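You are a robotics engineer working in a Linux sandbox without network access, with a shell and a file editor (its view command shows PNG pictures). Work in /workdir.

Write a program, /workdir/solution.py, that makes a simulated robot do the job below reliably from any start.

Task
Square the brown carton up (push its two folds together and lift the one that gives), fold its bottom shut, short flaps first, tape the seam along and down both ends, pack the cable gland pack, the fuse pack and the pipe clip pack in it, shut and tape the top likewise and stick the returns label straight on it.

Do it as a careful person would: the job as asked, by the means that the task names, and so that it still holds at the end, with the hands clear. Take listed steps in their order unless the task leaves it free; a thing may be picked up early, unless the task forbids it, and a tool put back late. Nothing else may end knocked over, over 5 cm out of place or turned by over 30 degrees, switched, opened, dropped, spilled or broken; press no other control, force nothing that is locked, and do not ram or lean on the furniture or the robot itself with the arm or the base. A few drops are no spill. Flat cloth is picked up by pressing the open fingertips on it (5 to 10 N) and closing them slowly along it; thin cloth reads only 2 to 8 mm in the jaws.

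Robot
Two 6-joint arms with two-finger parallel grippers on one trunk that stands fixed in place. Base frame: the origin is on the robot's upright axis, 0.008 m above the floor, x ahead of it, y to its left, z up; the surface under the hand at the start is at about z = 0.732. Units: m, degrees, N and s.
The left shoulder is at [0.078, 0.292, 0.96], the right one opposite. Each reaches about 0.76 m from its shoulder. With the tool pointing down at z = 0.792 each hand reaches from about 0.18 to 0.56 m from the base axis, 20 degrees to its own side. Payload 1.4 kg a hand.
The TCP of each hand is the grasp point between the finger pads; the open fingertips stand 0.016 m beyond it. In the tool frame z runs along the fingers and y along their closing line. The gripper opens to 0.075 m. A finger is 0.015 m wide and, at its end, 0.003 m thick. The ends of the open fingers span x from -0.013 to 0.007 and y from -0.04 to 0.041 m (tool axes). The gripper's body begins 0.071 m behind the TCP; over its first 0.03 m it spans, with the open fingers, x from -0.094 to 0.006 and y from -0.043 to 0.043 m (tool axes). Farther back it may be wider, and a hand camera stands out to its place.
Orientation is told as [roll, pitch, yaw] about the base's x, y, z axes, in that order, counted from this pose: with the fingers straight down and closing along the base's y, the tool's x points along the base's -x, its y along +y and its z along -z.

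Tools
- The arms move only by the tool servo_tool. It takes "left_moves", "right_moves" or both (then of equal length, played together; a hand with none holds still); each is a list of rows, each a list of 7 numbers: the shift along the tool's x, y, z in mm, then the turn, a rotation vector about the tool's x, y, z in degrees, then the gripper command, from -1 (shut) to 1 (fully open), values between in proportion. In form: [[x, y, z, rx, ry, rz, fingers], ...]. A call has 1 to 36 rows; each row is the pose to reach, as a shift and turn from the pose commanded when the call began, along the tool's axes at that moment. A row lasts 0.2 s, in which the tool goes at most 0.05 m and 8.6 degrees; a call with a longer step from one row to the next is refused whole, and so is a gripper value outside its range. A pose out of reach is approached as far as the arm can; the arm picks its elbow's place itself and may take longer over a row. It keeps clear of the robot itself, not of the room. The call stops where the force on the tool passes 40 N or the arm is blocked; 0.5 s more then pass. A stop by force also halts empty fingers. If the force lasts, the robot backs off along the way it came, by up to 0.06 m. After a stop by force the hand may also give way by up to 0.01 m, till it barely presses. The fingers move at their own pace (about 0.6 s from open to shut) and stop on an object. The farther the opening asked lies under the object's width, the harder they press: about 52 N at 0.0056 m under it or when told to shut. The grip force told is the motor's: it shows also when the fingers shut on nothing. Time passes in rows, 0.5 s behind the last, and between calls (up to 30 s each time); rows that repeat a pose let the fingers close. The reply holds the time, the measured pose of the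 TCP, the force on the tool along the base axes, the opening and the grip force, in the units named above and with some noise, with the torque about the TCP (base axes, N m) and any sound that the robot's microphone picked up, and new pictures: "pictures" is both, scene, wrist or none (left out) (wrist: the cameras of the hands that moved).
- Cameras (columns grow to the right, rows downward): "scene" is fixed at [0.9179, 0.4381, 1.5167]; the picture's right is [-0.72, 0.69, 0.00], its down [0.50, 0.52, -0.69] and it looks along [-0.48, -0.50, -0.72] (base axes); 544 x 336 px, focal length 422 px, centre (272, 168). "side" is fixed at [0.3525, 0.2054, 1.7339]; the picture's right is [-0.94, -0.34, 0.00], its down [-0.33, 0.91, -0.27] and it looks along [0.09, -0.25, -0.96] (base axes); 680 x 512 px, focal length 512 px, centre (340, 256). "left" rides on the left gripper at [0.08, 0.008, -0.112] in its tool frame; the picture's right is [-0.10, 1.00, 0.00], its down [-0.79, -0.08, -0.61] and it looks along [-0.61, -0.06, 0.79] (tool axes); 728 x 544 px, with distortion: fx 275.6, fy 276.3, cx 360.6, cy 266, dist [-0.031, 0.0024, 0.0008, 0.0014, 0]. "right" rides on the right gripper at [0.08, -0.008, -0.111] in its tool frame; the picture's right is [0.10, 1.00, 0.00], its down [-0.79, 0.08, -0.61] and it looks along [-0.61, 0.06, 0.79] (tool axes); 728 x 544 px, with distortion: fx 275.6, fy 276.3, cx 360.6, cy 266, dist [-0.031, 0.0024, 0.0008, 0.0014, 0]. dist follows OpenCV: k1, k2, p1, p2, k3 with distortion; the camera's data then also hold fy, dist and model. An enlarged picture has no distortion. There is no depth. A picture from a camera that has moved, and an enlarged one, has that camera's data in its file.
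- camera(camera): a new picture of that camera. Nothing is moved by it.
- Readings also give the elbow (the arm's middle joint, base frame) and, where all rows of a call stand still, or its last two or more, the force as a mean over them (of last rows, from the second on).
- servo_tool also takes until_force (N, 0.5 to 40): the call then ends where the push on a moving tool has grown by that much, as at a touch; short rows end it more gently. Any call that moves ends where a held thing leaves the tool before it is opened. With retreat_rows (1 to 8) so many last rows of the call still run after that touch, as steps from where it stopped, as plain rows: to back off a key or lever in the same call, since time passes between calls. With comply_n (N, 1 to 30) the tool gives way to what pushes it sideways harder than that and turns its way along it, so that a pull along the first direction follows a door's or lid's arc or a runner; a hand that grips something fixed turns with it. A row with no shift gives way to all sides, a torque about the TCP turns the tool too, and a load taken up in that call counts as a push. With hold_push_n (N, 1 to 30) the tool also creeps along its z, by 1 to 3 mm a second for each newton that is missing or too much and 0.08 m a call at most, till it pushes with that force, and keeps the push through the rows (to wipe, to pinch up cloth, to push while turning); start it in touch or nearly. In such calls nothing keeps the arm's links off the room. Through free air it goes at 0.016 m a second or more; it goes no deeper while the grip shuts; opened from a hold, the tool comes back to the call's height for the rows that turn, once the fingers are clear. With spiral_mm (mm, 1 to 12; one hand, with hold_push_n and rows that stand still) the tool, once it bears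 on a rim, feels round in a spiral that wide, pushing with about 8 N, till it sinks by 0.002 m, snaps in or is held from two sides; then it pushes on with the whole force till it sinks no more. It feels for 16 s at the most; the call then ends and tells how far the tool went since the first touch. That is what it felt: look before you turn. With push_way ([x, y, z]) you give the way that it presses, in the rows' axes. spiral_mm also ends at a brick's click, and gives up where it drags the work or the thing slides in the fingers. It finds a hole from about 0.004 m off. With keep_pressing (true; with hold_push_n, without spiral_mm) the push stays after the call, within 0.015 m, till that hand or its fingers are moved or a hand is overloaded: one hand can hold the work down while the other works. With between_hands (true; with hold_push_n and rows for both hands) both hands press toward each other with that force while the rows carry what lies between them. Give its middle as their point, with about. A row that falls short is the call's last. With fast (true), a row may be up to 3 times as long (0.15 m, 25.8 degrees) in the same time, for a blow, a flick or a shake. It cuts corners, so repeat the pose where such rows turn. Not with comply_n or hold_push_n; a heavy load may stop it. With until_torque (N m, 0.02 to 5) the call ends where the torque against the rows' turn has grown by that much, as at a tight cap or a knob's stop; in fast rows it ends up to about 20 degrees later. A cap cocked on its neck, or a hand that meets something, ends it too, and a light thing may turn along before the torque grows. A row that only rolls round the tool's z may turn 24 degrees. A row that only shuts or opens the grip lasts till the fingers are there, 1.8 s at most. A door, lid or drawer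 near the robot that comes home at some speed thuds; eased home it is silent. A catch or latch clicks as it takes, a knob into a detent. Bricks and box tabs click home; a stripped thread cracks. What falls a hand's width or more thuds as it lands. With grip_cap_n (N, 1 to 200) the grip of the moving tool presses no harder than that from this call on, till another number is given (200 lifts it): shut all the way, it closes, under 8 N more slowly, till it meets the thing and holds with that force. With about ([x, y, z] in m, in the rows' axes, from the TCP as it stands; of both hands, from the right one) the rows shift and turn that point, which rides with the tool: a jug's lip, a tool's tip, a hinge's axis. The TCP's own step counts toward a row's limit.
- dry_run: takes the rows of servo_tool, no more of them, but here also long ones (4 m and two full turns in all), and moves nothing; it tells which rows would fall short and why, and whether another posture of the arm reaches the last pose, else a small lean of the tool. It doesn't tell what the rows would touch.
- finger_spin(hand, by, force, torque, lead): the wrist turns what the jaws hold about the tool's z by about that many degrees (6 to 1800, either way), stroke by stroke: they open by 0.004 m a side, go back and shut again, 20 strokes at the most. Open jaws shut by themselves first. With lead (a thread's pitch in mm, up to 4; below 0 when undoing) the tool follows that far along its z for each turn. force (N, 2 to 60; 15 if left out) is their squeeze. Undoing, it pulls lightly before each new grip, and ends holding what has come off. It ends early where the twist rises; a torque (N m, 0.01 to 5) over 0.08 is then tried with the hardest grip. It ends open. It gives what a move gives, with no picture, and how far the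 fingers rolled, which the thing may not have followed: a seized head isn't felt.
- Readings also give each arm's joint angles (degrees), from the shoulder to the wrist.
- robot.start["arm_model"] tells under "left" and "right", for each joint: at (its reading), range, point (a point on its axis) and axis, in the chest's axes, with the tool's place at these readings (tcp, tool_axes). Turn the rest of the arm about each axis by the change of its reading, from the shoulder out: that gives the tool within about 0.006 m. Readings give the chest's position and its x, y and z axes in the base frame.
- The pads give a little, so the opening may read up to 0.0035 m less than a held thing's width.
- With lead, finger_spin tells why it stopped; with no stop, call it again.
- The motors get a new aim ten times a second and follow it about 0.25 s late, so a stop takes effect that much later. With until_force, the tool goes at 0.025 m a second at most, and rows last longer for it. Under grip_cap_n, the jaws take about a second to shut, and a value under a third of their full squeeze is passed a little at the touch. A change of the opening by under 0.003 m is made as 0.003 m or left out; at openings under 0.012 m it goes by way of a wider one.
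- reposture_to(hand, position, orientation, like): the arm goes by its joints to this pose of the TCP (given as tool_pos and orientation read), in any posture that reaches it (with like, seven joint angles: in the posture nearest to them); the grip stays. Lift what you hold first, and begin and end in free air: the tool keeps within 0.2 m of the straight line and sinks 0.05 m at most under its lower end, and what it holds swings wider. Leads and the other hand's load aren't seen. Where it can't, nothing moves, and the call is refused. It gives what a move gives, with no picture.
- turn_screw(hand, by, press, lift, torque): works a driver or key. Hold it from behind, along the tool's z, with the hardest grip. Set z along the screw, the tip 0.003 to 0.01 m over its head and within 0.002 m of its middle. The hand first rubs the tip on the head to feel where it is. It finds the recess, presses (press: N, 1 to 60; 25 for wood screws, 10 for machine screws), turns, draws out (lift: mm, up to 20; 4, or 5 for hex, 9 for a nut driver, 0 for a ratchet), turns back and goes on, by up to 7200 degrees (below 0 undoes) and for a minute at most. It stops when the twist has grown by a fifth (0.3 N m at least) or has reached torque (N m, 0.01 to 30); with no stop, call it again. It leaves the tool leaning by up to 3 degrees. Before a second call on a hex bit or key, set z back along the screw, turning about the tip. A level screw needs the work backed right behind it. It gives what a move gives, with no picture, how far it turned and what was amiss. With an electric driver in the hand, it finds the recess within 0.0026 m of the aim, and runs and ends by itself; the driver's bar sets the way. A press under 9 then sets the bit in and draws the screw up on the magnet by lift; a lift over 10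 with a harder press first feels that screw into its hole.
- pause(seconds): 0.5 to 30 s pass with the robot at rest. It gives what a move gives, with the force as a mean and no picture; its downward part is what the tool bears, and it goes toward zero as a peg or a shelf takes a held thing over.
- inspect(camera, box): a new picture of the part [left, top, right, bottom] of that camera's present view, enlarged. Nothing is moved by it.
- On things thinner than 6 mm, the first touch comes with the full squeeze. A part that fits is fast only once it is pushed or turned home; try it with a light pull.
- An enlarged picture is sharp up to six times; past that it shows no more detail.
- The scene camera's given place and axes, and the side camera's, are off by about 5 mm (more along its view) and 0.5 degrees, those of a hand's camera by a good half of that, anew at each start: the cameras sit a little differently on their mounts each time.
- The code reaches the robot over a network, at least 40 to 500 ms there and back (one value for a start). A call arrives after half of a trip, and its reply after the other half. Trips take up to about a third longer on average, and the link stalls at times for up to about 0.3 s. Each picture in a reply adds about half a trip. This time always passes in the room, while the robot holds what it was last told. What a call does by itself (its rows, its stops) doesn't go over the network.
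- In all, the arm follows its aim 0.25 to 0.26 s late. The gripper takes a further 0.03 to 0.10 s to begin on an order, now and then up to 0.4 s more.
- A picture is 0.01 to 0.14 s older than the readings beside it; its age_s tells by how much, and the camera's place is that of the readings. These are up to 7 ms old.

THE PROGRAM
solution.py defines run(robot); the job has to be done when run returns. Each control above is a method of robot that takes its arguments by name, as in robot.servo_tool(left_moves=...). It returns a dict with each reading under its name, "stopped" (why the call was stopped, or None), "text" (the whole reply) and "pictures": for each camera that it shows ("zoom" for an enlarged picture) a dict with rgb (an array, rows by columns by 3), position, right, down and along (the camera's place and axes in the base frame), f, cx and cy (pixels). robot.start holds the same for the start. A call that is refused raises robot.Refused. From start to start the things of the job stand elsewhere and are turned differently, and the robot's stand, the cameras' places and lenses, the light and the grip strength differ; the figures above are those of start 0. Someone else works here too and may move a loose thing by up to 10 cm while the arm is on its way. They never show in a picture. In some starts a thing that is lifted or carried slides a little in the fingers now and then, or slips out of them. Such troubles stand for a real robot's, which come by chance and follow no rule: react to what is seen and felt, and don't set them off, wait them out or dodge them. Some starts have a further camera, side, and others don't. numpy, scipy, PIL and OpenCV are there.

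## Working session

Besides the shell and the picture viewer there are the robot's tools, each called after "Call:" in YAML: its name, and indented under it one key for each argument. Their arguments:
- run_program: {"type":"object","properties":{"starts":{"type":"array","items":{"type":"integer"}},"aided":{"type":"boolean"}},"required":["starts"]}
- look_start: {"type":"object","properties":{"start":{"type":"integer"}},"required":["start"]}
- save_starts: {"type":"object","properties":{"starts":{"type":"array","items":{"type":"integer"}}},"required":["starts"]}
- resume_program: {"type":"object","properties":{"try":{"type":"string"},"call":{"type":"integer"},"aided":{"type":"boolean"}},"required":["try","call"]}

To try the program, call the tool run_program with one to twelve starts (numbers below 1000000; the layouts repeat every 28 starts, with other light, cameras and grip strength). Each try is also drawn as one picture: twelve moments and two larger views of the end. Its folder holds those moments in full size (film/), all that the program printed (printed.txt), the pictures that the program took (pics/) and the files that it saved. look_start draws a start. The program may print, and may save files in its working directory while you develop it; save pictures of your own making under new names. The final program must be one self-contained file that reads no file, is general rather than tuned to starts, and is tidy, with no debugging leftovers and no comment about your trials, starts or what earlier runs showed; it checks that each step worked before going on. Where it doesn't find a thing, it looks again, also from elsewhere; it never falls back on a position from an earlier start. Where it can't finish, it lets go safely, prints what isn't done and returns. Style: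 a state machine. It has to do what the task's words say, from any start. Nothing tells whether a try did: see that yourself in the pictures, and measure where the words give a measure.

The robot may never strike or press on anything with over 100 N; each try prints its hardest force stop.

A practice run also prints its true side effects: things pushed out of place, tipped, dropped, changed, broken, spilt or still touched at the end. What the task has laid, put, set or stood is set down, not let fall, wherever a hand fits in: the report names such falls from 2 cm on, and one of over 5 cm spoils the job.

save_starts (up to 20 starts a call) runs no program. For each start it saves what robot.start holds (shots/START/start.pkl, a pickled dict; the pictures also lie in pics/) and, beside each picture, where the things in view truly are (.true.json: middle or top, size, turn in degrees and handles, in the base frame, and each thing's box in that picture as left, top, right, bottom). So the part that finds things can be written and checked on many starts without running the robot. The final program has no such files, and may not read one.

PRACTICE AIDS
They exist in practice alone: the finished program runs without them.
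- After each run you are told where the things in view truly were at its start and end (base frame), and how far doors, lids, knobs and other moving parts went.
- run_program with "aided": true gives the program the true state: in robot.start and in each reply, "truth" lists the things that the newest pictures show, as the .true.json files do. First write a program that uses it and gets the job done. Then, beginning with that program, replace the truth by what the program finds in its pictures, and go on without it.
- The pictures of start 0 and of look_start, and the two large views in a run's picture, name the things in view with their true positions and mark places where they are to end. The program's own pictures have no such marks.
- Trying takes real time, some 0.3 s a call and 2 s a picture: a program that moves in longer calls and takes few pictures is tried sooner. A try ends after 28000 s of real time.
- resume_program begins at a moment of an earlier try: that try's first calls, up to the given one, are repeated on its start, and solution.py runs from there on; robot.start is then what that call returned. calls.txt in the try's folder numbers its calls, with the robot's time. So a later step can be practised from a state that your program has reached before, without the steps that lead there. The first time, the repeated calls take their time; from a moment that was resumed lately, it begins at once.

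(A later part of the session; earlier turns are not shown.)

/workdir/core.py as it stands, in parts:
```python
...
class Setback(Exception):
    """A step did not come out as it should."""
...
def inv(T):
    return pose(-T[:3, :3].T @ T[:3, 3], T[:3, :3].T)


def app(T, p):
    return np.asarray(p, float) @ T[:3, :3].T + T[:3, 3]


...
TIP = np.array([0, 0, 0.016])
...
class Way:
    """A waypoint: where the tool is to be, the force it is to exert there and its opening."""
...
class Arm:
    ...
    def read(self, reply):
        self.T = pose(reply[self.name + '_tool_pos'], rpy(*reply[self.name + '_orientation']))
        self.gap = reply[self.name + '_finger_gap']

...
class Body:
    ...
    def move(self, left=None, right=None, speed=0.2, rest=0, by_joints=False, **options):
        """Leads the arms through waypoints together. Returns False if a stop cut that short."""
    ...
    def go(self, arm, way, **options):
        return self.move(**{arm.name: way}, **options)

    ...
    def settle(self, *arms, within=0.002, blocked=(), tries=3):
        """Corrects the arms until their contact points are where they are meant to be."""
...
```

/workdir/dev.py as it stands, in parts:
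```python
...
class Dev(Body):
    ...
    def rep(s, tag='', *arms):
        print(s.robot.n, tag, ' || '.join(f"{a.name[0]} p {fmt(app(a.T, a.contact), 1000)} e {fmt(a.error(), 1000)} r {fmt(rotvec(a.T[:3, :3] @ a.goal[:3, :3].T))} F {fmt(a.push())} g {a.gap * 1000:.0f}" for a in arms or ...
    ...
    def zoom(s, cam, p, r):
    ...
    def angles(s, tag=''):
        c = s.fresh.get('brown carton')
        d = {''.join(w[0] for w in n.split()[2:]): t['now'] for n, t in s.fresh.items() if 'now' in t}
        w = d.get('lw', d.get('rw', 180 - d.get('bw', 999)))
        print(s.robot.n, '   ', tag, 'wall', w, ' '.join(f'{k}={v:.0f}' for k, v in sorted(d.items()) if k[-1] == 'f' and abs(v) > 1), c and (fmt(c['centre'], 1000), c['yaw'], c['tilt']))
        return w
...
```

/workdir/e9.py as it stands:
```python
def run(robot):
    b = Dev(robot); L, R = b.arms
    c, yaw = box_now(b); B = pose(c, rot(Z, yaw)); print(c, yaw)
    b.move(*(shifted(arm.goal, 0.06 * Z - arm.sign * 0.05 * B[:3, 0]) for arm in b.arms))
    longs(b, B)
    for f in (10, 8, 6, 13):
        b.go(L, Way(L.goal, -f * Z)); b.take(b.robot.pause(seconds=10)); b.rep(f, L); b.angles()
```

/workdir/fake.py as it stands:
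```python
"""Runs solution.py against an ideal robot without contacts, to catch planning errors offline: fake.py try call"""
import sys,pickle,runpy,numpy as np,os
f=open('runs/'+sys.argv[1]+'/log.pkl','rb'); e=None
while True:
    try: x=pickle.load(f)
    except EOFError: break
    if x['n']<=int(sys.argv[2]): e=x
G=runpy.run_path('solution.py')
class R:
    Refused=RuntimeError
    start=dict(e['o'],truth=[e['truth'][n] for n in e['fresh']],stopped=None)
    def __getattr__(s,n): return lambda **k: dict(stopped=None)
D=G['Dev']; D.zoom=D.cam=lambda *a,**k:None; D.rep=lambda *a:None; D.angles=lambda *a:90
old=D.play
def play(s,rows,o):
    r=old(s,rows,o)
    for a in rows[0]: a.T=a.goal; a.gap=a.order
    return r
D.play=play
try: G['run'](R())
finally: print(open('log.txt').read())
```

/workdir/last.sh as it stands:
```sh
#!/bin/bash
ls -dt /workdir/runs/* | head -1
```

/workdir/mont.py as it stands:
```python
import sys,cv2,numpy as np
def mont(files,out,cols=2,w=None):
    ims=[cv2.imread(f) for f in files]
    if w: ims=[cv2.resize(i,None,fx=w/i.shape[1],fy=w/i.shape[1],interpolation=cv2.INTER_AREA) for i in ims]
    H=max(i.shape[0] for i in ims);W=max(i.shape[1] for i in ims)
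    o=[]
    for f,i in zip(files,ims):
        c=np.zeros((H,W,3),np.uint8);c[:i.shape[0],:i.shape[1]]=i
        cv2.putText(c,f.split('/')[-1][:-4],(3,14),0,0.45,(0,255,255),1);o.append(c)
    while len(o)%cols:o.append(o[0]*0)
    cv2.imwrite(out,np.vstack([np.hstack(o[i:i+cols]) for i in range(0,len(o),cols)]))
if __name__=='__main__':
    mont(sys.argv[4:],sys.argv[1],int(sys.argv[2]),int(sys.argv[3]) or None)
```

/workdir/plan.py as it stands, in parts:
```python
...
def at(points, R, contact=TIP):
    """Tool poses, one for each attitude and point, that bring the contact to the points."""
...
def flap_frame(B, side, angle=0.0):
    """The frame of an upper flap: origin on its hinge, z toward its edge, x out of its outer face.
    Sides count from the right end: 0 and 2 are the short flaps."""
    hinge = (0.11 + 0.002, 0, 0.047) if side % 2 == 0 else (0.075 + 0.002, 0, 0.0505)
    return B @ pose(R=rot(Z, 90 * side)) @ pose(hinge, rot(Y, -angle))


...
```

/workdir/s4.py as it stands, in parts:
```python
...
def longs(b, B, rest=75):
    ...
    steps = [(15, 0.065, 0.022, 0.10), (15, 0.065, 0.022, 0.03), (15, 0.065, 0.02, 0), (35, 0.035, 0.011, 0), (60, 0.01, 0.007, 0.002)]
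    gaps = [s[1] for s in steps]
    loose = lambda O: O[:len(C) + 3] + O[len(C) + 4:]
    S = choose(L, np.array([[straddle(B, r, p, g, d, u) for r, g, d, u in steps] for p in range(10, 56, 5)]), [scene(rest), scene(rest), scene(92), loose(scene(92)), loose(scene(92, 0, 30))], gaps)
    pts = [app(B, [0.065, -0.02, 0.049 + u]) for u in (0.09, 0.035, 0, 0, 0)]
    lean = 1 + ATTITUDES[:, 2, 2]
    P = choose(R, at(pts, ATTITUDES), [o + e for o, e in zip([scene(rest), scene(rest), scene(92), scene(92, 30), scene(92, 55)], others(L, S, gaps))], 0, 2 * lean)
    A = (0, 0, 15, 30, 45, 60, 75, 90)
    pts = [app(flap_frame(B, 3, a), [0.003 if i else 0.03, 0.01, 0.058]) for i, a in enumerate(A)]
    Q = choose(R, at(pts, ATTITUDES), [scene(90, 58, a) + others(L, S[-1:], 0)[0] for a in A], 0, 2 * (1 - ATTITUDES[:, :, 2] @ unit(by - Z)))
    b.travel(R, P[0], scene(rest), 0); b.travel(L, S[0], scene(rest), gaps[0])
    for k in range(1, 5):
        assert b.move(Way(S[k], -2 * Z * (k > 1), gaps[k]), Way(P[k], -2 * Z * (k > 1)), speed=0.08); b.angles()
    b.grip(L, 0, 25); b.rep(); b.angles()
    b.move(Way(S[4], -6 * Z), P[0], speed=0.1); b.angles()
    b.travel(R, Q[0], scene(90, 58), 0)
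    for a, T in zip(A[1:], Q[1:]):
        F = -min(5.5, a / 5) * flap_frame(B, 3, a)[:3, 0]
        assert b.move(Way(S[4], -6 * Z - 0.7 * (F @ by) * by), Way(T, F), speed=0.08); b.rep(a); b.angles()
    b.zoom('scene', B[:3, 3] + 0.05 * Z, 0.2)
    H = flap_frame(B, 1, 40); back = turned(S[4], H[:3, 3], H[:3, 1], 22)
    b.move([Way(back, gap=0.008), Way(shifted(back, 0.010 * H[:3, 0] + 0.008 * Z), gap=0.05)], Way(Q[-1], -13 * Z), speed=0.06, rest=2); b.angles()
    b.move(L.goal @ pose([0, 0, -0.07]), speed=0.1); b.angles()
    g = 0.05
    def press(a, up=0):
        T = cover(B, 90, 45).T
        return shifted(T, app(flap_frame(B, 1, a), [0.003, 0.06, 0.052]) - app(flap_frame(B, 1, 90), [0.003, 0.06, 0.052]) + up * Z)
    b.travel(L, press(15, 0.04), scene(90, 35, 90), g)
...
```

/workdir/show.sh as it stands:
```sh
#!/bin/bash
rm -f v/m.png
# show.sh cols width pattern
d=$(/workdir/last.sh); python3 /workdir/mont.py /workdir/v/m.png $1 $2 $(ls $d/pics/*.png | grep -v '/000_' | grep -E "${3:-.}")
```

```bash
cd /workdir && python3 - <<'E'
s=open('s4.py').read()
s=s.replace("[0.003 if i else 0.03, 0.01, 0.058]","[0.003 if i else 0.03, -0.005, 0.06]")
a=s.index("    for a, T in zip(A[1:], Q[1:]):"); b=s.index("    b.zoom('scene'")
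s=s[:a]+'''    b.go(R, Q[1], speed=0.06); b.settle(R, blocked=[by])
    f, a, H0 = 3.0, 0, flap_frame(B, 3)
    for i in range(18):
        want = min(90, a + 13); H = flap_frame(B, 3, want); F = -f * flap_frame(B, 3, max(0, want - 10))[:3, 0]
        assert b.move(Way(S[4], -6 * Z - 0.7 * (F @ by) * by), Way(at(app(H, [0.003, -0.005, 0.06]), Q[1][:3, :3])[0], F), speed=0.08)
        p = app(inv(H0), app(R.T, TIP)); a = np.degrees(np.arctan2(0.003 - p[0], p[2] - 0.003))
        f = np.clip(f + np.clip((want - a) * 0.2, -2, 1.5), 3, 12); b.rep('%.0f %.1f' % (a, f)); b.angles()
        if a > 84: break
    else: raise Setback()
'''+s[b:]
open('s4.py','w').write(s)
E
python3 mk.py plan.py s1.py s2.py s3.py s4.py e9.py 038_start22 57; python3 fake.py 038_start22 57
```

```text
state of call 57
[ 0.395 -0.085  0.869] -70.43223141871051
choose left free 20 room 0.10 z [ 0.39 -0.89 -0.25] x [ 0.15  0.33 -0.93]
choose right free 19 room 0.56 z [ 0.34  0.   -0.94] x [-0.91 -0.26 -0.33]
choose right free 40 room 1.45 z [ 0.75  0.17 -0.64] x [-0.66  0.08 -0.75]
```

Call:
resume_program:
  try: "038_start22"
  call: 57
  aided: true

```text
start 22: the program ran to its end; ended at 340 s after 41 calls; force stops 0; side effects: pk carton back bottom is still touched; picture: runs/041_start22/film.png
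truly, at the start (base frame, m): brown carton middle [0.388, 0.018, 0.744], turned -83.0 degrees; cable gland pack middle [0.334, 0.222, 0.762], turned -67.0 degrees; brown carton inside top [0.344, 0.013, 0.821], turned -83.0 degrees; fuse pack middle [0.437, 0.199, 0.752], turned -172.0 degrees; pipe clip pack middle [0.287, 0.366, 0.761], turned -46.0 degrees; returns label middle [0.553, 0.252, 0.817], turned -97.0 degrees; brown carton front bottom flap middle [0.3, 0.008, 0.744], turned to 0.0 degrees (shut 90.0, open 0.0); brown carton left bottom flap middle [0.299, 0.043, 0.751], turned to 0.0 degrees (shut 90.0, open 0.0); brown carton back bottom flap middle [0.318, -0.141, 0.753], turned to 0.0 degrees (shut 90.0, open 0.0); brown carton right bottom flap middle [0.326, -0.176, 0.747], turned to -0.0 degrees (shut 90.0, open 0.0); brown carton left wall middle [0.384, 0.053, 0.751], turned to 2.0 degrees (shut 90.0, open 0.0); brown carton back wall middle [0.406, -0.13, 0.753], turned to 178.0 degrees (shut 90.0, open 0.0); brown carton right wall middle [0.411, -0.166, 0.747], turned to 2.0 degrees (shut 90.0, open 0.0); brown carton front top flap middle [0.476, 0.029, 0.744], turned to 0.0 degrees (shut 90.0, open 0.0); brown carton left top flap middle [0.468, 0.064, 0.751], turned to 0.0 degrees (shut 90.0, open 0.0); brown carton back top flap middle [0.494, -0.12, 0.753], turned to 0.0 degrees (shut 90.0, open 0.0)
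truly, at the end (base frame, m): brown carton middle [0.382, -0.118, 0.869], turned -46.0 degrees; cable gland pack middle [0.334, 0.222, 0.762], turned -67.0 degrees; brown carton inside top [0.437, -0.065, 0.913], turned -46.0 degrees; fuse pack middle [0.437, 0.199, 0.752], turned -172.0 degrees; pipe clip pack middle [0.287, 0.366, 0.761], turned -46.0 degrees; returns label middle [0.553, 0.252, 0.817], turned -97.0 degrees; brown carton left bottom flap middle [0.387, -0.014, 0.915], turned to 90.0 degrees (shut 90.0, open 0.0); brown carton front bottom flap middle [0.383, -0.117, 0.958], turned to 1.2 degrees (shut 90.0, open 0.0); brown carton left wall middle [0.362, 0.015, 0.869], turned to 88.2 degrees (shut 90.0, open 0.0); brown carton back bottom flap middle [0.469, -0.041, 0.919], turned to 90.3 degrees (shut 90.0, open 0.0); brown carton back wall middle [0.496, -0.015, 0.869], turned to 91.8 degrees (shut 90.0, open 0.0); brown carton right bottom flap middle [0.491, -0.119, 0.915], turned to 90.0 degrees (shut 90.0, open 0.0); brown carton left top flap middle [0.362, 0.015, 0.784], turned to -0.0 degrees (shut 90.0, open 0.0); brown carton front top flap middle [0.384, -0.116, 0.78], turned to 3.4 degrees (shut 90.0, open 0.0); brown carton right wall middle [0.516, -0.147, 0.869], turned to 88.2 degrees (shut 90.0, open 0.0); brown carton right top flap middle [0.516, -0.147, 0.784], turned to -0.0 degrees (shut 90.0, open 0.0)
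truly, parts that move: brown carton front bottom flap turns from 90 (shut) to 0 (open) degrees: 0 at the start, -1.4 to 10.5 on the way, 1.2 at the end; brown carton left bottom flap turns from 90 (shut) to 0 (open) degrees: 0 at the start, 0 to 100.2 on the way, 90 at the end; brown carton back bottom flap turns from 90 (shut) to 0 (open) degrees: 0 at the start, -1.4 to 90.3 on the way, 90.3 at the end; brown carton right bottom flap turns from 90 (shut) to 0 (open) degrees: -0 at the start, -0 to 100.2 on the way, 90 at the end; brown carton left wall turns from 90 (shut) to 0 (open) degrees: 2 at the start, 2 to 88.2 on the way, 88.2 at the end; brown carton back wall turns from 90 (shut) to 0 (open) degrees: 178 at the start, 91.8 to 178 on the way, 91.8 at the end; brown carton right wall turns from 90 (shut) to 0 (open) degrees: 2 at the start, 2 to 88.2 on the way, 88.2 at the end; brown carton front top flap turns from 90 (shut) to 0 (open) degrees: 0 at the start, -10.1 to 3.4 on the way, 3.4 at the end
```

```bash
cd /workdir && tail -n +15 $(./last.sh)/log.txt | cut -c1-150; ./show.sh 2 600 zoom
```

```text
72      wall 87.4 bbf=56 btf=2 fbf=10 lbf=91 rbf=89 ('328,-116,869', -68.0, 90)
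73 22 3.8 l p 435,12,930 e 6,6,-1 r -0,0,2 F -6,1,-5 g 3 || r p 337,-104,970 e -5,-5,-5 r -1,1,-0 F 4,2,-1 g 0
73      wall 87.4 bbf=56 btf=6 fbf=10 lbf=91 rbf=89 ('338,-116,870', -66.0, 90)
74 32 4.4 l p 437,15,930 e 8,8,-1 r -0,0,4 F -7,1,-4 g 3 || r p 342,-105,959 e -10,-9,-11 r -3,2,0 F 6,3,-2 g 0
74      wall 87.4 bbf=56 btf=7 fbf=10 lbf=91 rbf=89 ('344,-116,871', -64.0, 90)
75 45 4.4 l p 438,17,930 e 9,10,-1 r -0,0,4 F -8,1,-5 g 3 || r p 343,-108,945 e -16,-15,-19 r -4,4,0 F 7,3,-2 g 0
75      wall 87.4 bbf=56 btf=8 fbf=8 lbf=92 rbf=89 ('347,-116,872', -63.0, 91)
76 81 3.0 l p 440,19,929 e 11,13,-2 r -0,0,5 F -7,0,-5 g 4 || r p 344,-108,926 e -24,-18,-27 r -6,6,1 F 8,4,-5 g 0
76      wall 87.4 bbf=56 btf=9 fbf=4 lbf=92 rbf=89 ('351,-115,871', -63.0, 90)
77 95 3.0 l p 451,33,929 e 22,26,-2 r 0,0,8 F -6,-3,-5 g 3 || r p 364,-100,919 e -14,-13,-4 r -3,2,0 F 11,5,-13 g 0
77      wall 87.4 bbf=56 btf=12 fbf=2 ftf=-10 lbf=92 rbf=89 ('372,-106,868', -58.0, 90)
80      wall 87.4 bbf=32 fbf=1 lbf=87 rbf=88 ('374,-121,869', -53.0, 90)
81      wall 87.4 bbf=32 fbf=1 lbf=87 rbf=88 ('374,-121,869', -53.0, 90)
83 15 l p 420,-27,975 e 3,-5,-3 r 0,-1,-0 F -1,1,2 g 50 || r p 317,-130,849 e -61,-43,-73 r -12,16,2 F 0,0,-1 g 0
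83      wall 87.4 bbf=36 fbf=1 lbf=87 rbf=88 ('373,-123,869', -53.0, 90)
84 35 l p 414,-26,974 e 13,2,3 r 0,-3,1 F -2,-0,1 g 50 || r p 316,-130,849 e -61,-43,-73 r -12,16,2 F 0,0,-1 g 0
84      wall 87.5 bbf=37 fbf=1 lbf=87 rbf=88 ('373,-123,869', -51.0, 90)
85 50 l p 402,-30,965 e 10,1,3 r 0,-2,1 F -3,-1,-1 g 51 || r p 316,-130,849 e -62,-44,-74 r -12,16,2 F 0,0,-1 g 0
85      wall 88.1 bbf=50 fbf=3 ftf=1 lbf=85 rbf=88 ('372,-123,869', -50.0, 90)
86 70 l p 394,-36,950 e 12,-1,4 r 0,-3,1 F -4,1,-2 g 51 || r p 315,-130,849 e -62,-44,-74 r -12,16,2 F 0,0,-1 g 0
86      wall 88.1 bbf=67 fbf=3 ftf=1 lbf=87 rbf=89 ('372,-123,869', -50.0, 90)
87 90 l p 391,-38,936 e 13,-2,7 r -0,-3,0 F -2,0,-5 g 50 || r p 315,-130,849 e -62,-44,-74 r -12,16,2 F 0,0,-1 g 0
87      wall 88.1 bbf=82 fbf=3 ftf=1 lbf=89 rbf=89 ('372,-123,869', -50.0, 90)
89  l p 393,-28,925 e 15,8,-5 r 2,-4,2 F -3,0,-10 g 50 || r p 350,-99,983 e 0,-2,0 r 0,-0,-0 F -4,-1,4 g 0
89      wall 88.2 bbf=90 btf=4 fbf=1 ftf=1 lbf=90 rbf=90 ('384,-116,869', -46.0, 90)
92 10 l p 393,-29,926 e 15,7,-4 r 2,-3,2 F -3,0,-7 g 50
92      wall 88.2 bbf=90 btf=2 fbf=1 ftf=2 lbf=90 rbf=90 ('383,-117,869', -46.0, 90)
94 8 l p 392,-31,926 e 14,6,-3 r 2,-3,1 F -3,1,-5 g 50
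94      wall 88.2 bbf=90 btf=2 fbf=1 ftf=3 lbf=90 rbf=90 ('382,-117,869', -46.0, 90)
96 6 l p 393,-31,927 e 15,5,-2 r 2,-4,2 F -3,1,-3 g 51
96      wall 88.2 bbf=90 btf=1 fbf=1 ftf=3 lbf=90 rbf=90 ('382,-118,869', -46.0, 90)
98 13 l p 391,-30,925 e 13,6,-5 r 2,-3,1 F -3,1,-10 g 50
98      wall 88.2 bbf=90 btf=1 fbf=1 ftf=3 lbf=90 rbf=90 ('382,-118,869', -46.0, 90)
```

```bash
cd /workdir && ls
```

```text
base.py
core.py
dev.py
e1.py
e2.py
e3.py
e4.py
e5.py
e6.py
e7.py
e8.py
e9.py
fake.py
fr.py
g.py
k1.py
k2.py
kin.py
last.sh
ld.py
log.pkl
log.txt
mk.py
mont.py
pics
plan.py
runs
s1.py
s2.py
s3.py
s4.py
sheet.py
shots
show.sh
solution.py
start0
summ.py
top.py
v
```

```bash
cd /workdir && cat core.py
```

```text
import re

import cv2
import numpy as np
from scipy.optimize import least_squares
from scipy.spatial.distance import cdist
from scipy.spatial.transform import Rotation

X, Y, Z = np.eye(3)
DOWN = np.diag([-1.0, 1.0, -1.0])


class Setback(Exception):
    """A step did not come out as it should."""


# ---------------------------------------------------------------- geometry

def unit(v):
    v = np.asarray(v, float)
    return v / np.linalg.norm(v)


def cross(a, b):
    a, b = np.asarray(a, float), np.asarray(b, float)
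    return a[..., [1, 2, 0]] * b[..., [2, 0, 1]] - a[..., [2, 0, 1]] * b[..., [1, 2, 0]]


def sin(deg):
    return np.sin(np.radians(deg))


def cos(deg):
    return np.cos(np.radians(deg))


def wrap(deg, period=360):
    return (deg + period / 2) % period - period / 2


def heading(v):
    return np.degrees(np.arctan2(v[1], v[0]))


def rot(axis, deg):
    x, y, z = unit(axis)
    K = np.array([[0, -z, y], [z, 0, -x], [-y, x, 0]])
    return np.eye(3) + sin(deg) * K + (1 - cos(deg)) * K @ K


def rotvec(R):
    return Rotation.from_matrix(R).as_rotvec(degrees=True)


def rpy(roll, pitch, yaw):
    return rot(Z, yaw) @ rot(Y, pitch) @ rot(X, roll) @ DOWN


def aim(z, x=None, y=None):
    """Axes whose z is given and whose x (or y) lies as near as it can to the one given."""
    z = unit(z)
    x = unit(cross(cross(z, x) if y is None else y, z))
    return np.column_stack([x, cross(z, x), z])


def pose(p=(0, 0, 0), R=None):
    T = np.eye(4)
    T[:3, 3] = p
    if R is not None:
        T[:3, :3] = R
    return T


def inv(T):
    return pose(-T[:3, :3].T @ T[:3, 3], T[:3, :3].T)


def app(T, p):
    return np.asarray(p, float) @ T[:3, :3].T + T[:3, 3]


def shifted(T, d):
    return pose(T[:3, 3] + d, T[:3, :3])


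def turned(T, point, axis, deg):
    R = rot(axis, deg)
    return pose(point - R @ point, R) @ T


def apart(A, B):
    """Distance and angle between two poses."""
    c = (np.trace(A[:3, :3].T @ B[:3, :3]) - 1) / 2
    return np.linalg.norm(A[:3, 3] - B[:3, 3]), np.degrees(np.arccos(np.clip(c, -1, 1)))


def blend(A, B, t):
    w = rotvec(A[:3, :3].T @ B[:3, :3])
    R = A[:3, :3] @ Rotation.from_rotvec(w * t, degrees=True).as_matrix()
    return pose(A[:3, 3] * (1 - t) + B[:3, 3] * t, R)


# ---------------------------------------------------------------- the arms

JOINT_LOW = np.array([-148, -88, 2, -88, 2, -118.0])
JOINT_HIGH = np.array([173, 118, 175, 88, 178, 118.0])
STIFFNESS = np.array([80, 80, 80, 10, 10, 10.0])        # N m per radian
DEAD_BAND = np.array([0.1, 0.6, 0.5, 0.6, 0.4, 0.3])    # degrees by which friction holds a joint back
UPPER_ARM, FOREARM, WRIST_LINK, ELBOW_OFFSET = 0.264, 0.2522, 0.074, np.radians(13.76)
WRIST = np.array([-0.0441, 0, -0.1664])                 # in tool axes
TIP = np.array([0, 0, 0.016])
OPEN = 0.075


def dot(a, b):
    return (a * b).sum(-1)


def ik(sign, T):
    """Joint angles of the left (+1) or right (-1) arm for tool poses, and the reach left over."""
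    x, z = T[..., :3, 0], T[..., :3, 2]
    W = T[..., :3, 3] + T[..., :3, :3] @ WRIST - [0.06, 0.3 * sign, 0.96]
    az = np.arctan2(W[..., 1], W[..., 0])
    out = np.multiply.outer(np.cos(az), X) + np.multiply.outer(np.sin(az), Y)
    phi = np.arctan2(dot(z, out), z[..., 2]) % (2 * np.pi)
    r = dot(W, out) - 0.02 - WRIST_LINK * np.sin(phi)
    h = W[..., 2] - WRIST_LINK * np.cos(phi)
    span = np.hypot(r, h)
    bend = np.arccos(np.clip((span ** 2 - UPPER_ARM ** 2 - FOREARM ** 2) / (2 * UPPER_ARM * FOREARM), -1, 1))
    q2 = np.arctan2(r, h) - np.arctan2(FOREARM * np.sin(bend), UPPER_ARM + FOREARM * np.cos(bend))
    q3 = bend + ELBOW_OFFSET
    q5 = np.pi / 2 + sign * np.arcsin(np.clip(cross(out, z)[..., 2], -1, 1))
    a5 = -np.cos(phi)[..., None] * out + np.multiply.outer(np.sin(phi), Z)
    q6 = sign * np.arctan2(dot(cross(a5, x), z), -dot(a5, x))
    return np.degrees(np.stack([-sign * az, q2, q3, phi - q2 - q3, q5, q6], -1)), UPPER_ARM + FOREARM - span


def fk(sign, q):
    """Tool poses for joint angles, with a point on and the direction of each joint's axis."""
    q = np.moveaxis(np.radians(q), -1, 0)[..., None]
    out = np.cos(q[0]) * X - sign * np.sin(q[0]) * Y
    side = cross(Z, out)

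    def lean(a):
        return np.sin(a) * out + np.cos(a) * Z

    base = np.array([0.06, 0.3 * sign, 0.96]) + 0 * out
    shoulder = base + 0.02 * out
    elbow = shoulder + UPPER_ARM * lean(q[1])
    cuff = elbow + FOREARM * lean(q[1] + q[2] - ELBOW_OFFSET)
    phi = q[1] + q[2] + q[3]
    wrist = cuff + WRIST_LINK * lean(phi)
    a5 = lean(phi - np.pi / 2)
    z = np.sin(q[4]) * lean(phi) - sign * np.cos(q[4]) * side
    x = sign * np.sin(q[5]) * cross(z, a5) - np.cos(q[5]) * a5
    T = np.zeros(x.shape[:-1] + (4, 4))
    T[..., :3, :] = np.stack([x, cross(z, x), z, wrist - WRIST[0] * x - WRIST[2] * z], -1)
    T[..., 3, 3] = 1
    return (T, np.stack([base, shoulder, elbow, cuff, wrist, wrist], -2),
            np.stack([0 * out - sign * Z, side, side, side, sign * a5, -sign * z], -2))


def leeway(sign, T):
    """How far poses are inside the arm's limits, in degrees or millimetres of reach."""
    q, slack = ik(sign, T)
    return np.minimum(np.minimum(q - JOINT_LOW, JOINT_HIGH - q).min(-1), slack * 1000)


# Balls (x, y, z, radius; millimetres, tool axes) that enclose one finger and the rest of the hand.
FINGER_BALLS = np.array([(1, 1, 12, 5), (-3, 2, 0, 8), (-3, 4, -16, 9), (-18, 4, -18, 9), (-6, 10, -34, 12),
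                         (-30, 10, -36, 12), (-8, 13, -55, 14), (-33, 13, -55, 14), (-58, 13, -55, 14),
                         (-83, 13, -60, 14)]) / 1000
HAND_BALLS = np.array([(x, y, -75, 18) for x in (-9, -44, -79) for y in (-30, 0, 30)]
                      + [(-44, 0, z, 34) for z in (-105, -135, -165, -190)]
                      + [(x, 0, -122, 10) for x in (0, 20, 40, 60)] + [(87, 0, -122, 17), (-83, 0, -100, 20)]) / 1000


class Block:
    """An oriented box that the arms keep clear of."""

    def __init__(self, T, size, middle=(0, 0, 0)):
        self.T, self.half = T @ pose(middle), np.asarray(size, float) / 2

    def distance(self, points):
        d = np.abs((points - self.T[:3, 3]) @ self.T[:3, :3]) - self.half
        return np.linalg.norm(np.maximum(d, 0), axis=-1) + np.minimum(d.max(-1), 0)


class Balls:
    """Balls (x, y, z, radius) that an arm keeps clear of."""

    def __init__(self, balls):
        self.balls = balls

    def distance(self, points):
        d = cdist(points.reshape(-1, 3), self.balls[:, :3]) - self.balls[:, 3]
        return d.min(1).reshape(points.shape[:-1])


TRUNK = [Block(pose((0.0, 0, 0.8)), (0.22, 0.8, 0.16)), Block(pose((-0.03, 0, 1.3)), (0.08, 0.08, 1.0)),
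         Block(pose((0.06, 0.3, 0.9)), (0.08, 0.08, 0.16)), Block(pose((0.06, -0.3, 0.9)), (0.08, 0.08, 0.16))]


class Way:
    """A waypoint: where the tool is to be, the force it is to exert there and its opening."""

    def __init__(self, T, force=(0, 0, 0), gap=None):
        self.T, self.force, self.gap = T, np.asarray(force, float), gap


class Arm:
    """One soft arm. Commands lead the wanted pose by what load and friction take away."""

    def __init__(self, name, reply):
        self.name, self.sign = name, 1 if name == 'left' else -1
        self.read(reply)
        self.order = self.gap
        self.carry()
        self.halted()

    def read(self, reply):
        self.T = pose(reply[self.name + '_tool_pos'], rpy(*reply[self.name + '_orientation']))
        self.gap = reply[self.name + '_finger_gap']

    def halted(self):
        self.command, self.goal = self.T, self.T
        self.force, self.lead, self.trim = np.zeros(3), np.zeros(6), np.zeros(6)

    def carry(self, weight=0.0, middle=TIP, contact=TIP, balls=()):
        """Tells the arm what it holds: its weight, middle, working point and shape, in tool axes."""
        self.weight, self.middle, self.contact, self.load = weight, middle, contact, np.reshape(balls, (-1, 4))

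    def balls(self, q, gap=None):
        """The balls that enclose the arm and its load at these joint angles."""
        finger = FINGER_BALLS + [0, (self.gap if gap is None else gap) / 2, 0, 0]
        local = np.vstack([finger, finger * [1, -1, 1, 1], HAND_BALLS, self.load])
        T, joints, axes = fk(self.sign, q)
        hand = np.swapaxes(T[..., :3, :3] @ local[:, :3].T, -1, -2) + T[..., None, :3, 3]
        elbow, cuff, wrist = joints[..., 2, :], joints[..., 3, :], joints[..., 4, :]
        crook = elbow + 0.24 * cross(cuff - elbow, axes[..., 2, :])
        links = [wrist + d * self.sign * axes[..., 4, :] for d in (0.035, 0.065)]
        links += [cuff + t * (crook - cuff) for t in np.linspace(0, 1, 6)] + [elbow]
        middles = np.concatenate([hand, np.stack(links, -2)], -2)
        radii = np.concatenate([local[:, 3], [0.04] * len(links)])
        return np.concatenate([middles, np.broadcast_to(radii[:, None], middles.shape[:-1] + (1,))], -1)

    def clearance(self, q, obstacles, gap=None):
        balls = self.balls(q, gap)
        return np.min([(o.distance(balls[..., :3]) - balls[..., 3]).min(-1) for o in obstacles], 0)

    def route(self, T, obstacles, gap, margin=0.025):
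        """Poses that lead the arm to T past the obstacles when joined in joint space, or None."""
        ends = np.array([ik(self.sign, self.goal)[0], ik(self.sign, T)[0]])
        room = np.minimum(self.clearance(ends, obstacles, gap) - 0.003, margin)

        def free(a, b):
            q = np.linspace(a, b, int(np.abs(b - a).max() / 2.5) + 2)
            need = np.minimum((room + 0.0006 * np.abs(q[:, None] - ends).max(-1)).min(1), margin)
            return (self.clearance(q, obstacles, gap) >= need).all()

        if free(*ends):
            return [T]
        rng = np.random.default_rng(0)
        trees, weight = ([[ends[0]]], [[ends[1]]]), np.array([1, 1, 0.8, 0.5, 0.4, 0.2])
        for i in range(1500):
            spread = (8 + i / 15) / np.sqrt(weight)
            q = np.clip(rng.normal(ends[0] + rng.random() * (ends[1] - ends[0]), spread), JOINT_LOW + 8, JOINT_HIGH - 8)
            if q[2] < 25 or np.abs(ik(self.sign, fk(self.sign, q)[0])[0] - q).max() > 1 or not free(q, q):
                continue
            joined = []
            for tree in trees:
                near = sorted(tree, key=lambda path: np.linalg.norm((path[-1] - q) * weight))[:3]
                path = next((path for path in near if free(path[-1], q)), None)
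                if path is not None:
                    tree.append(path + [q])
                    joined.append(path)
            if len(joined) == 2:
                path, at, poses = joined[0] + [q] + joined[1][::-1], 0, []
                while at < len(path) - 1:
                    at = next(k for k in range(len(path) - 1, at, -1) if k == at + 1 or free(path[at], path[k]))
                    poses.append(fk(self.sign, path[at])[0])
                return poses
        return None

    def levers(self, q, point):
        """Motion of a point of the tool per radian of each joint."""
        T, points, axes = fk(self.sign, q)
        return cross(axes, app(T, point) - points)

    def step(self, T, force):
        """Moves the goal on to T and returns the command that brings the tool there."""
        q = ik(self.sign, T)[0]
        change = q - ik(self.sign, self.goal)[0]
        self.lead = np.clip(self.lead + change / 0.4, -1, 1)
        self.trim = self.trim * np.exp(-np.abs(change).max() / 25)
        self.goal, self.force = T, force
        torque = self.levers(q, self.contact) @ force + self.levers(q, self.middle) @ (self.weight * Z)
        return fk(self.sign, q + np.degrees(torque / STIFFNESS) + self.lead * DEAD_BAND + self.trim)[0]

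    def error(self):
        """Where the contact point is, less where it is meant to be."""
        return app(self.T, self.contact) - app(self.goal, self.contact)

    def correct(self, blocked=()):
        """Works the remaining error into the next command, except along blocked directions."""
        goal = shifted(self.goal, sum((d * (d @ self.error()) for d in blocked), np.zeros(3)))
        miss = ik(self.sign, goal)[0] - ik(self.sign, self.T)[0]
        off = np.abs(miss) > 0.12
        self.trim = self.trim + 0.8 * miss * off
        self.lead = np.where(off & (miss * self.lead < 0), 0.5 * np.sign(miss), self.lead)

    def push(self):
        """The force that the contact point exerts, reckoned from how far the joints are bent."""
        q = ik(self.sign, self.T)[0]
        torque = STIFFNESS * np.radians(ik(self.sign, self.command)[0] - q)
        torque -= self.levers(q, self.middle) @ (self.weight * Z)
        trust = 1 / (STIFFNESS * (DEAD_BAND + 0.1))
        return np.linalg.lstsq(self.levers(q, self.contact) * trust[:, None], torque * trust, rcond=None)[0]


class Body:
    """Both arms and the cameras."""

    def __init__(self, robot):
        self.robot = robot
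        self.left, self.right = self.arms = Arm('left', robot.start), Arm('right', robot.start)

    def take(self, reply):
        for arm in self.arms:
            arm.read(reply)
        return reply

    def move(self, left=None, right=None, speed=0.2, rest=0, by_joints=False, **options):
        """Leads the arms through waypoints together. Returns False if a stop cut that short."""
        ways = {}
        for arm, way in ((self.left, left), (self.right, right)):
            if way is not None:
                ways[arm] = [w if isinstance(w, Way) else Way(w) for w in (way if isinstance(way, list) else [way])]
        rows = []
        for i in range(max(map(len, ways.values()))):
            legs = {arm: (Way(arm.goal, arm.force, arm.order), way[min(i, len(way) - 1)]) for arm, way in ways.items()}
            count = max(self.rows_for(arm, a.T, b.T, speed, by_joints) for arm, (a, b) in legs.items())
            for t in np.arange(1, count + 1) / count:
                rows.append({})
                for arm, (a, b) in legs.items():
                    if by_joints:
                        T = fk(arm.sign, (1 - t) * ik(arm.sign, a.T)[0] + t * ik(arm.sign, b.T)[0])[0]
                    else:
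                        T = blend(a.T, b.T, t)
                    arm.order = a.gap if b.gap is None else b.gap if by_joints else (1 - t) * a.gap + t * b.gap
                    rows[-1][arm] = arm.step(T, (1 - t) * a.force + t * b.force), arm.order
        return self.play(rows + rows[-1:] * rest, options)

    @staticmethod
    def rows_for(arm, A, B, speed, by_joints):
        length, angle = apart(A, B)
        if by_joints:
            angle = max(angle, np.abs(ik(arm.sign, A)[0] - ik(arm.sign, B)[0]).max())
        return max(1, int(np.ceil(max(length / (0.2 * speed), angle / min(8.3, 3 + 25 * speed)))))

    def play(self, rows, options):
        """Sends rows of commands. Something that slides out of a hand which carries nothing is no reason to stop."""
        while rows:
            batch, last = [], {arm: arm.command for arm in rows[0]}
            for row in rows:
                parts = max(self.rows_for(arm, last[arm], T, 0.24, False) for arm, (T, _) in row.items())
                batch += [{arm: (blend(last[arm], T, (k + 1) / parts), gap) for arm, (T, gap) in row.items()}
                          for k in range(parts)]
                last = {arm: T for arm, (T, _) in row.items()}
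            moves = {}
            for arm in last:
                steps = [(inv(arm.command) @ row[arm][0], row[arm][1]) for row in batch[:36]]
                moves[arm.name + '_moves'] = [
                    [*(1000 * D[:3, 3]).tolist(), *rotvec(D[:3, :3]).tolist(), min(1.0, float(2 * gap / OPEN - 1))]
                    for D, gap in steps]
                arm.command = batch[:36][-1][arm][0]
            stop = self.take(self.robot.servo_tool(**moves, **options))['stopped']
            rows = batch[int(re.search(r'\d+|$', stop).group() or 36) if stop else 36:]
            if stop and 'left the tool' in stop and not any(arm.weight and arm.name + ' hand' in stop for arm in last):
                rows = rows or batch[-1:]
                for arm in last:
                    arm.command = arm.T
            elif stop:
                for arm in last:
                    arm.halted()
                return False
        return True

    def go(self, arm, way, **options):
        return self.move(**{arm.name: way}, **options)

    def other(self, arm):
        return self.right if arm is self.left else self.left

    def travel(self, arm, T, obstacles, gap=None):
        """Takes an arm to T through free air."""
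        other = self.other(arm)
        obstacles = obstacles + TRUNK + [Balls(other.balls(ik(other.sign, other.T)[0]))]
        poses = arm.route(T, obstacles, max(arm.gap, gap or 0))
        if poses is None:
            raise Setback('no free way for the %s arm' % arm.name)
        if not self.go(arm, [Way(P, gap=gap) for P in poses], by_joints=True):
            raise Setback('the %s arm met something on its way' % arm.name)

    def settle(self, *arms, within=0.002, blocked=(), tries=3):
        """Corrects the arms until their contact points are where they are meant to be."""
        for _ in range(tries):
            off = [arm for arm in arms if
                   np.linalg.norm(arm.error() - sum((d * (d @ arm.error()) for d in blocked), np.zeros(3))) > within]
            if not off:
                return
            for arm in off:
                arm.correct(blocked)
            self.move(**{arm.name: Way(arm.goal, arm.force) for arm in off})

    def grip(self, arm, gap, cap=200):
        self.go(arm, Way(arm.goal, arm.force, gap), rest=7, grip_cap_n=cap)
        return arm.gap
```

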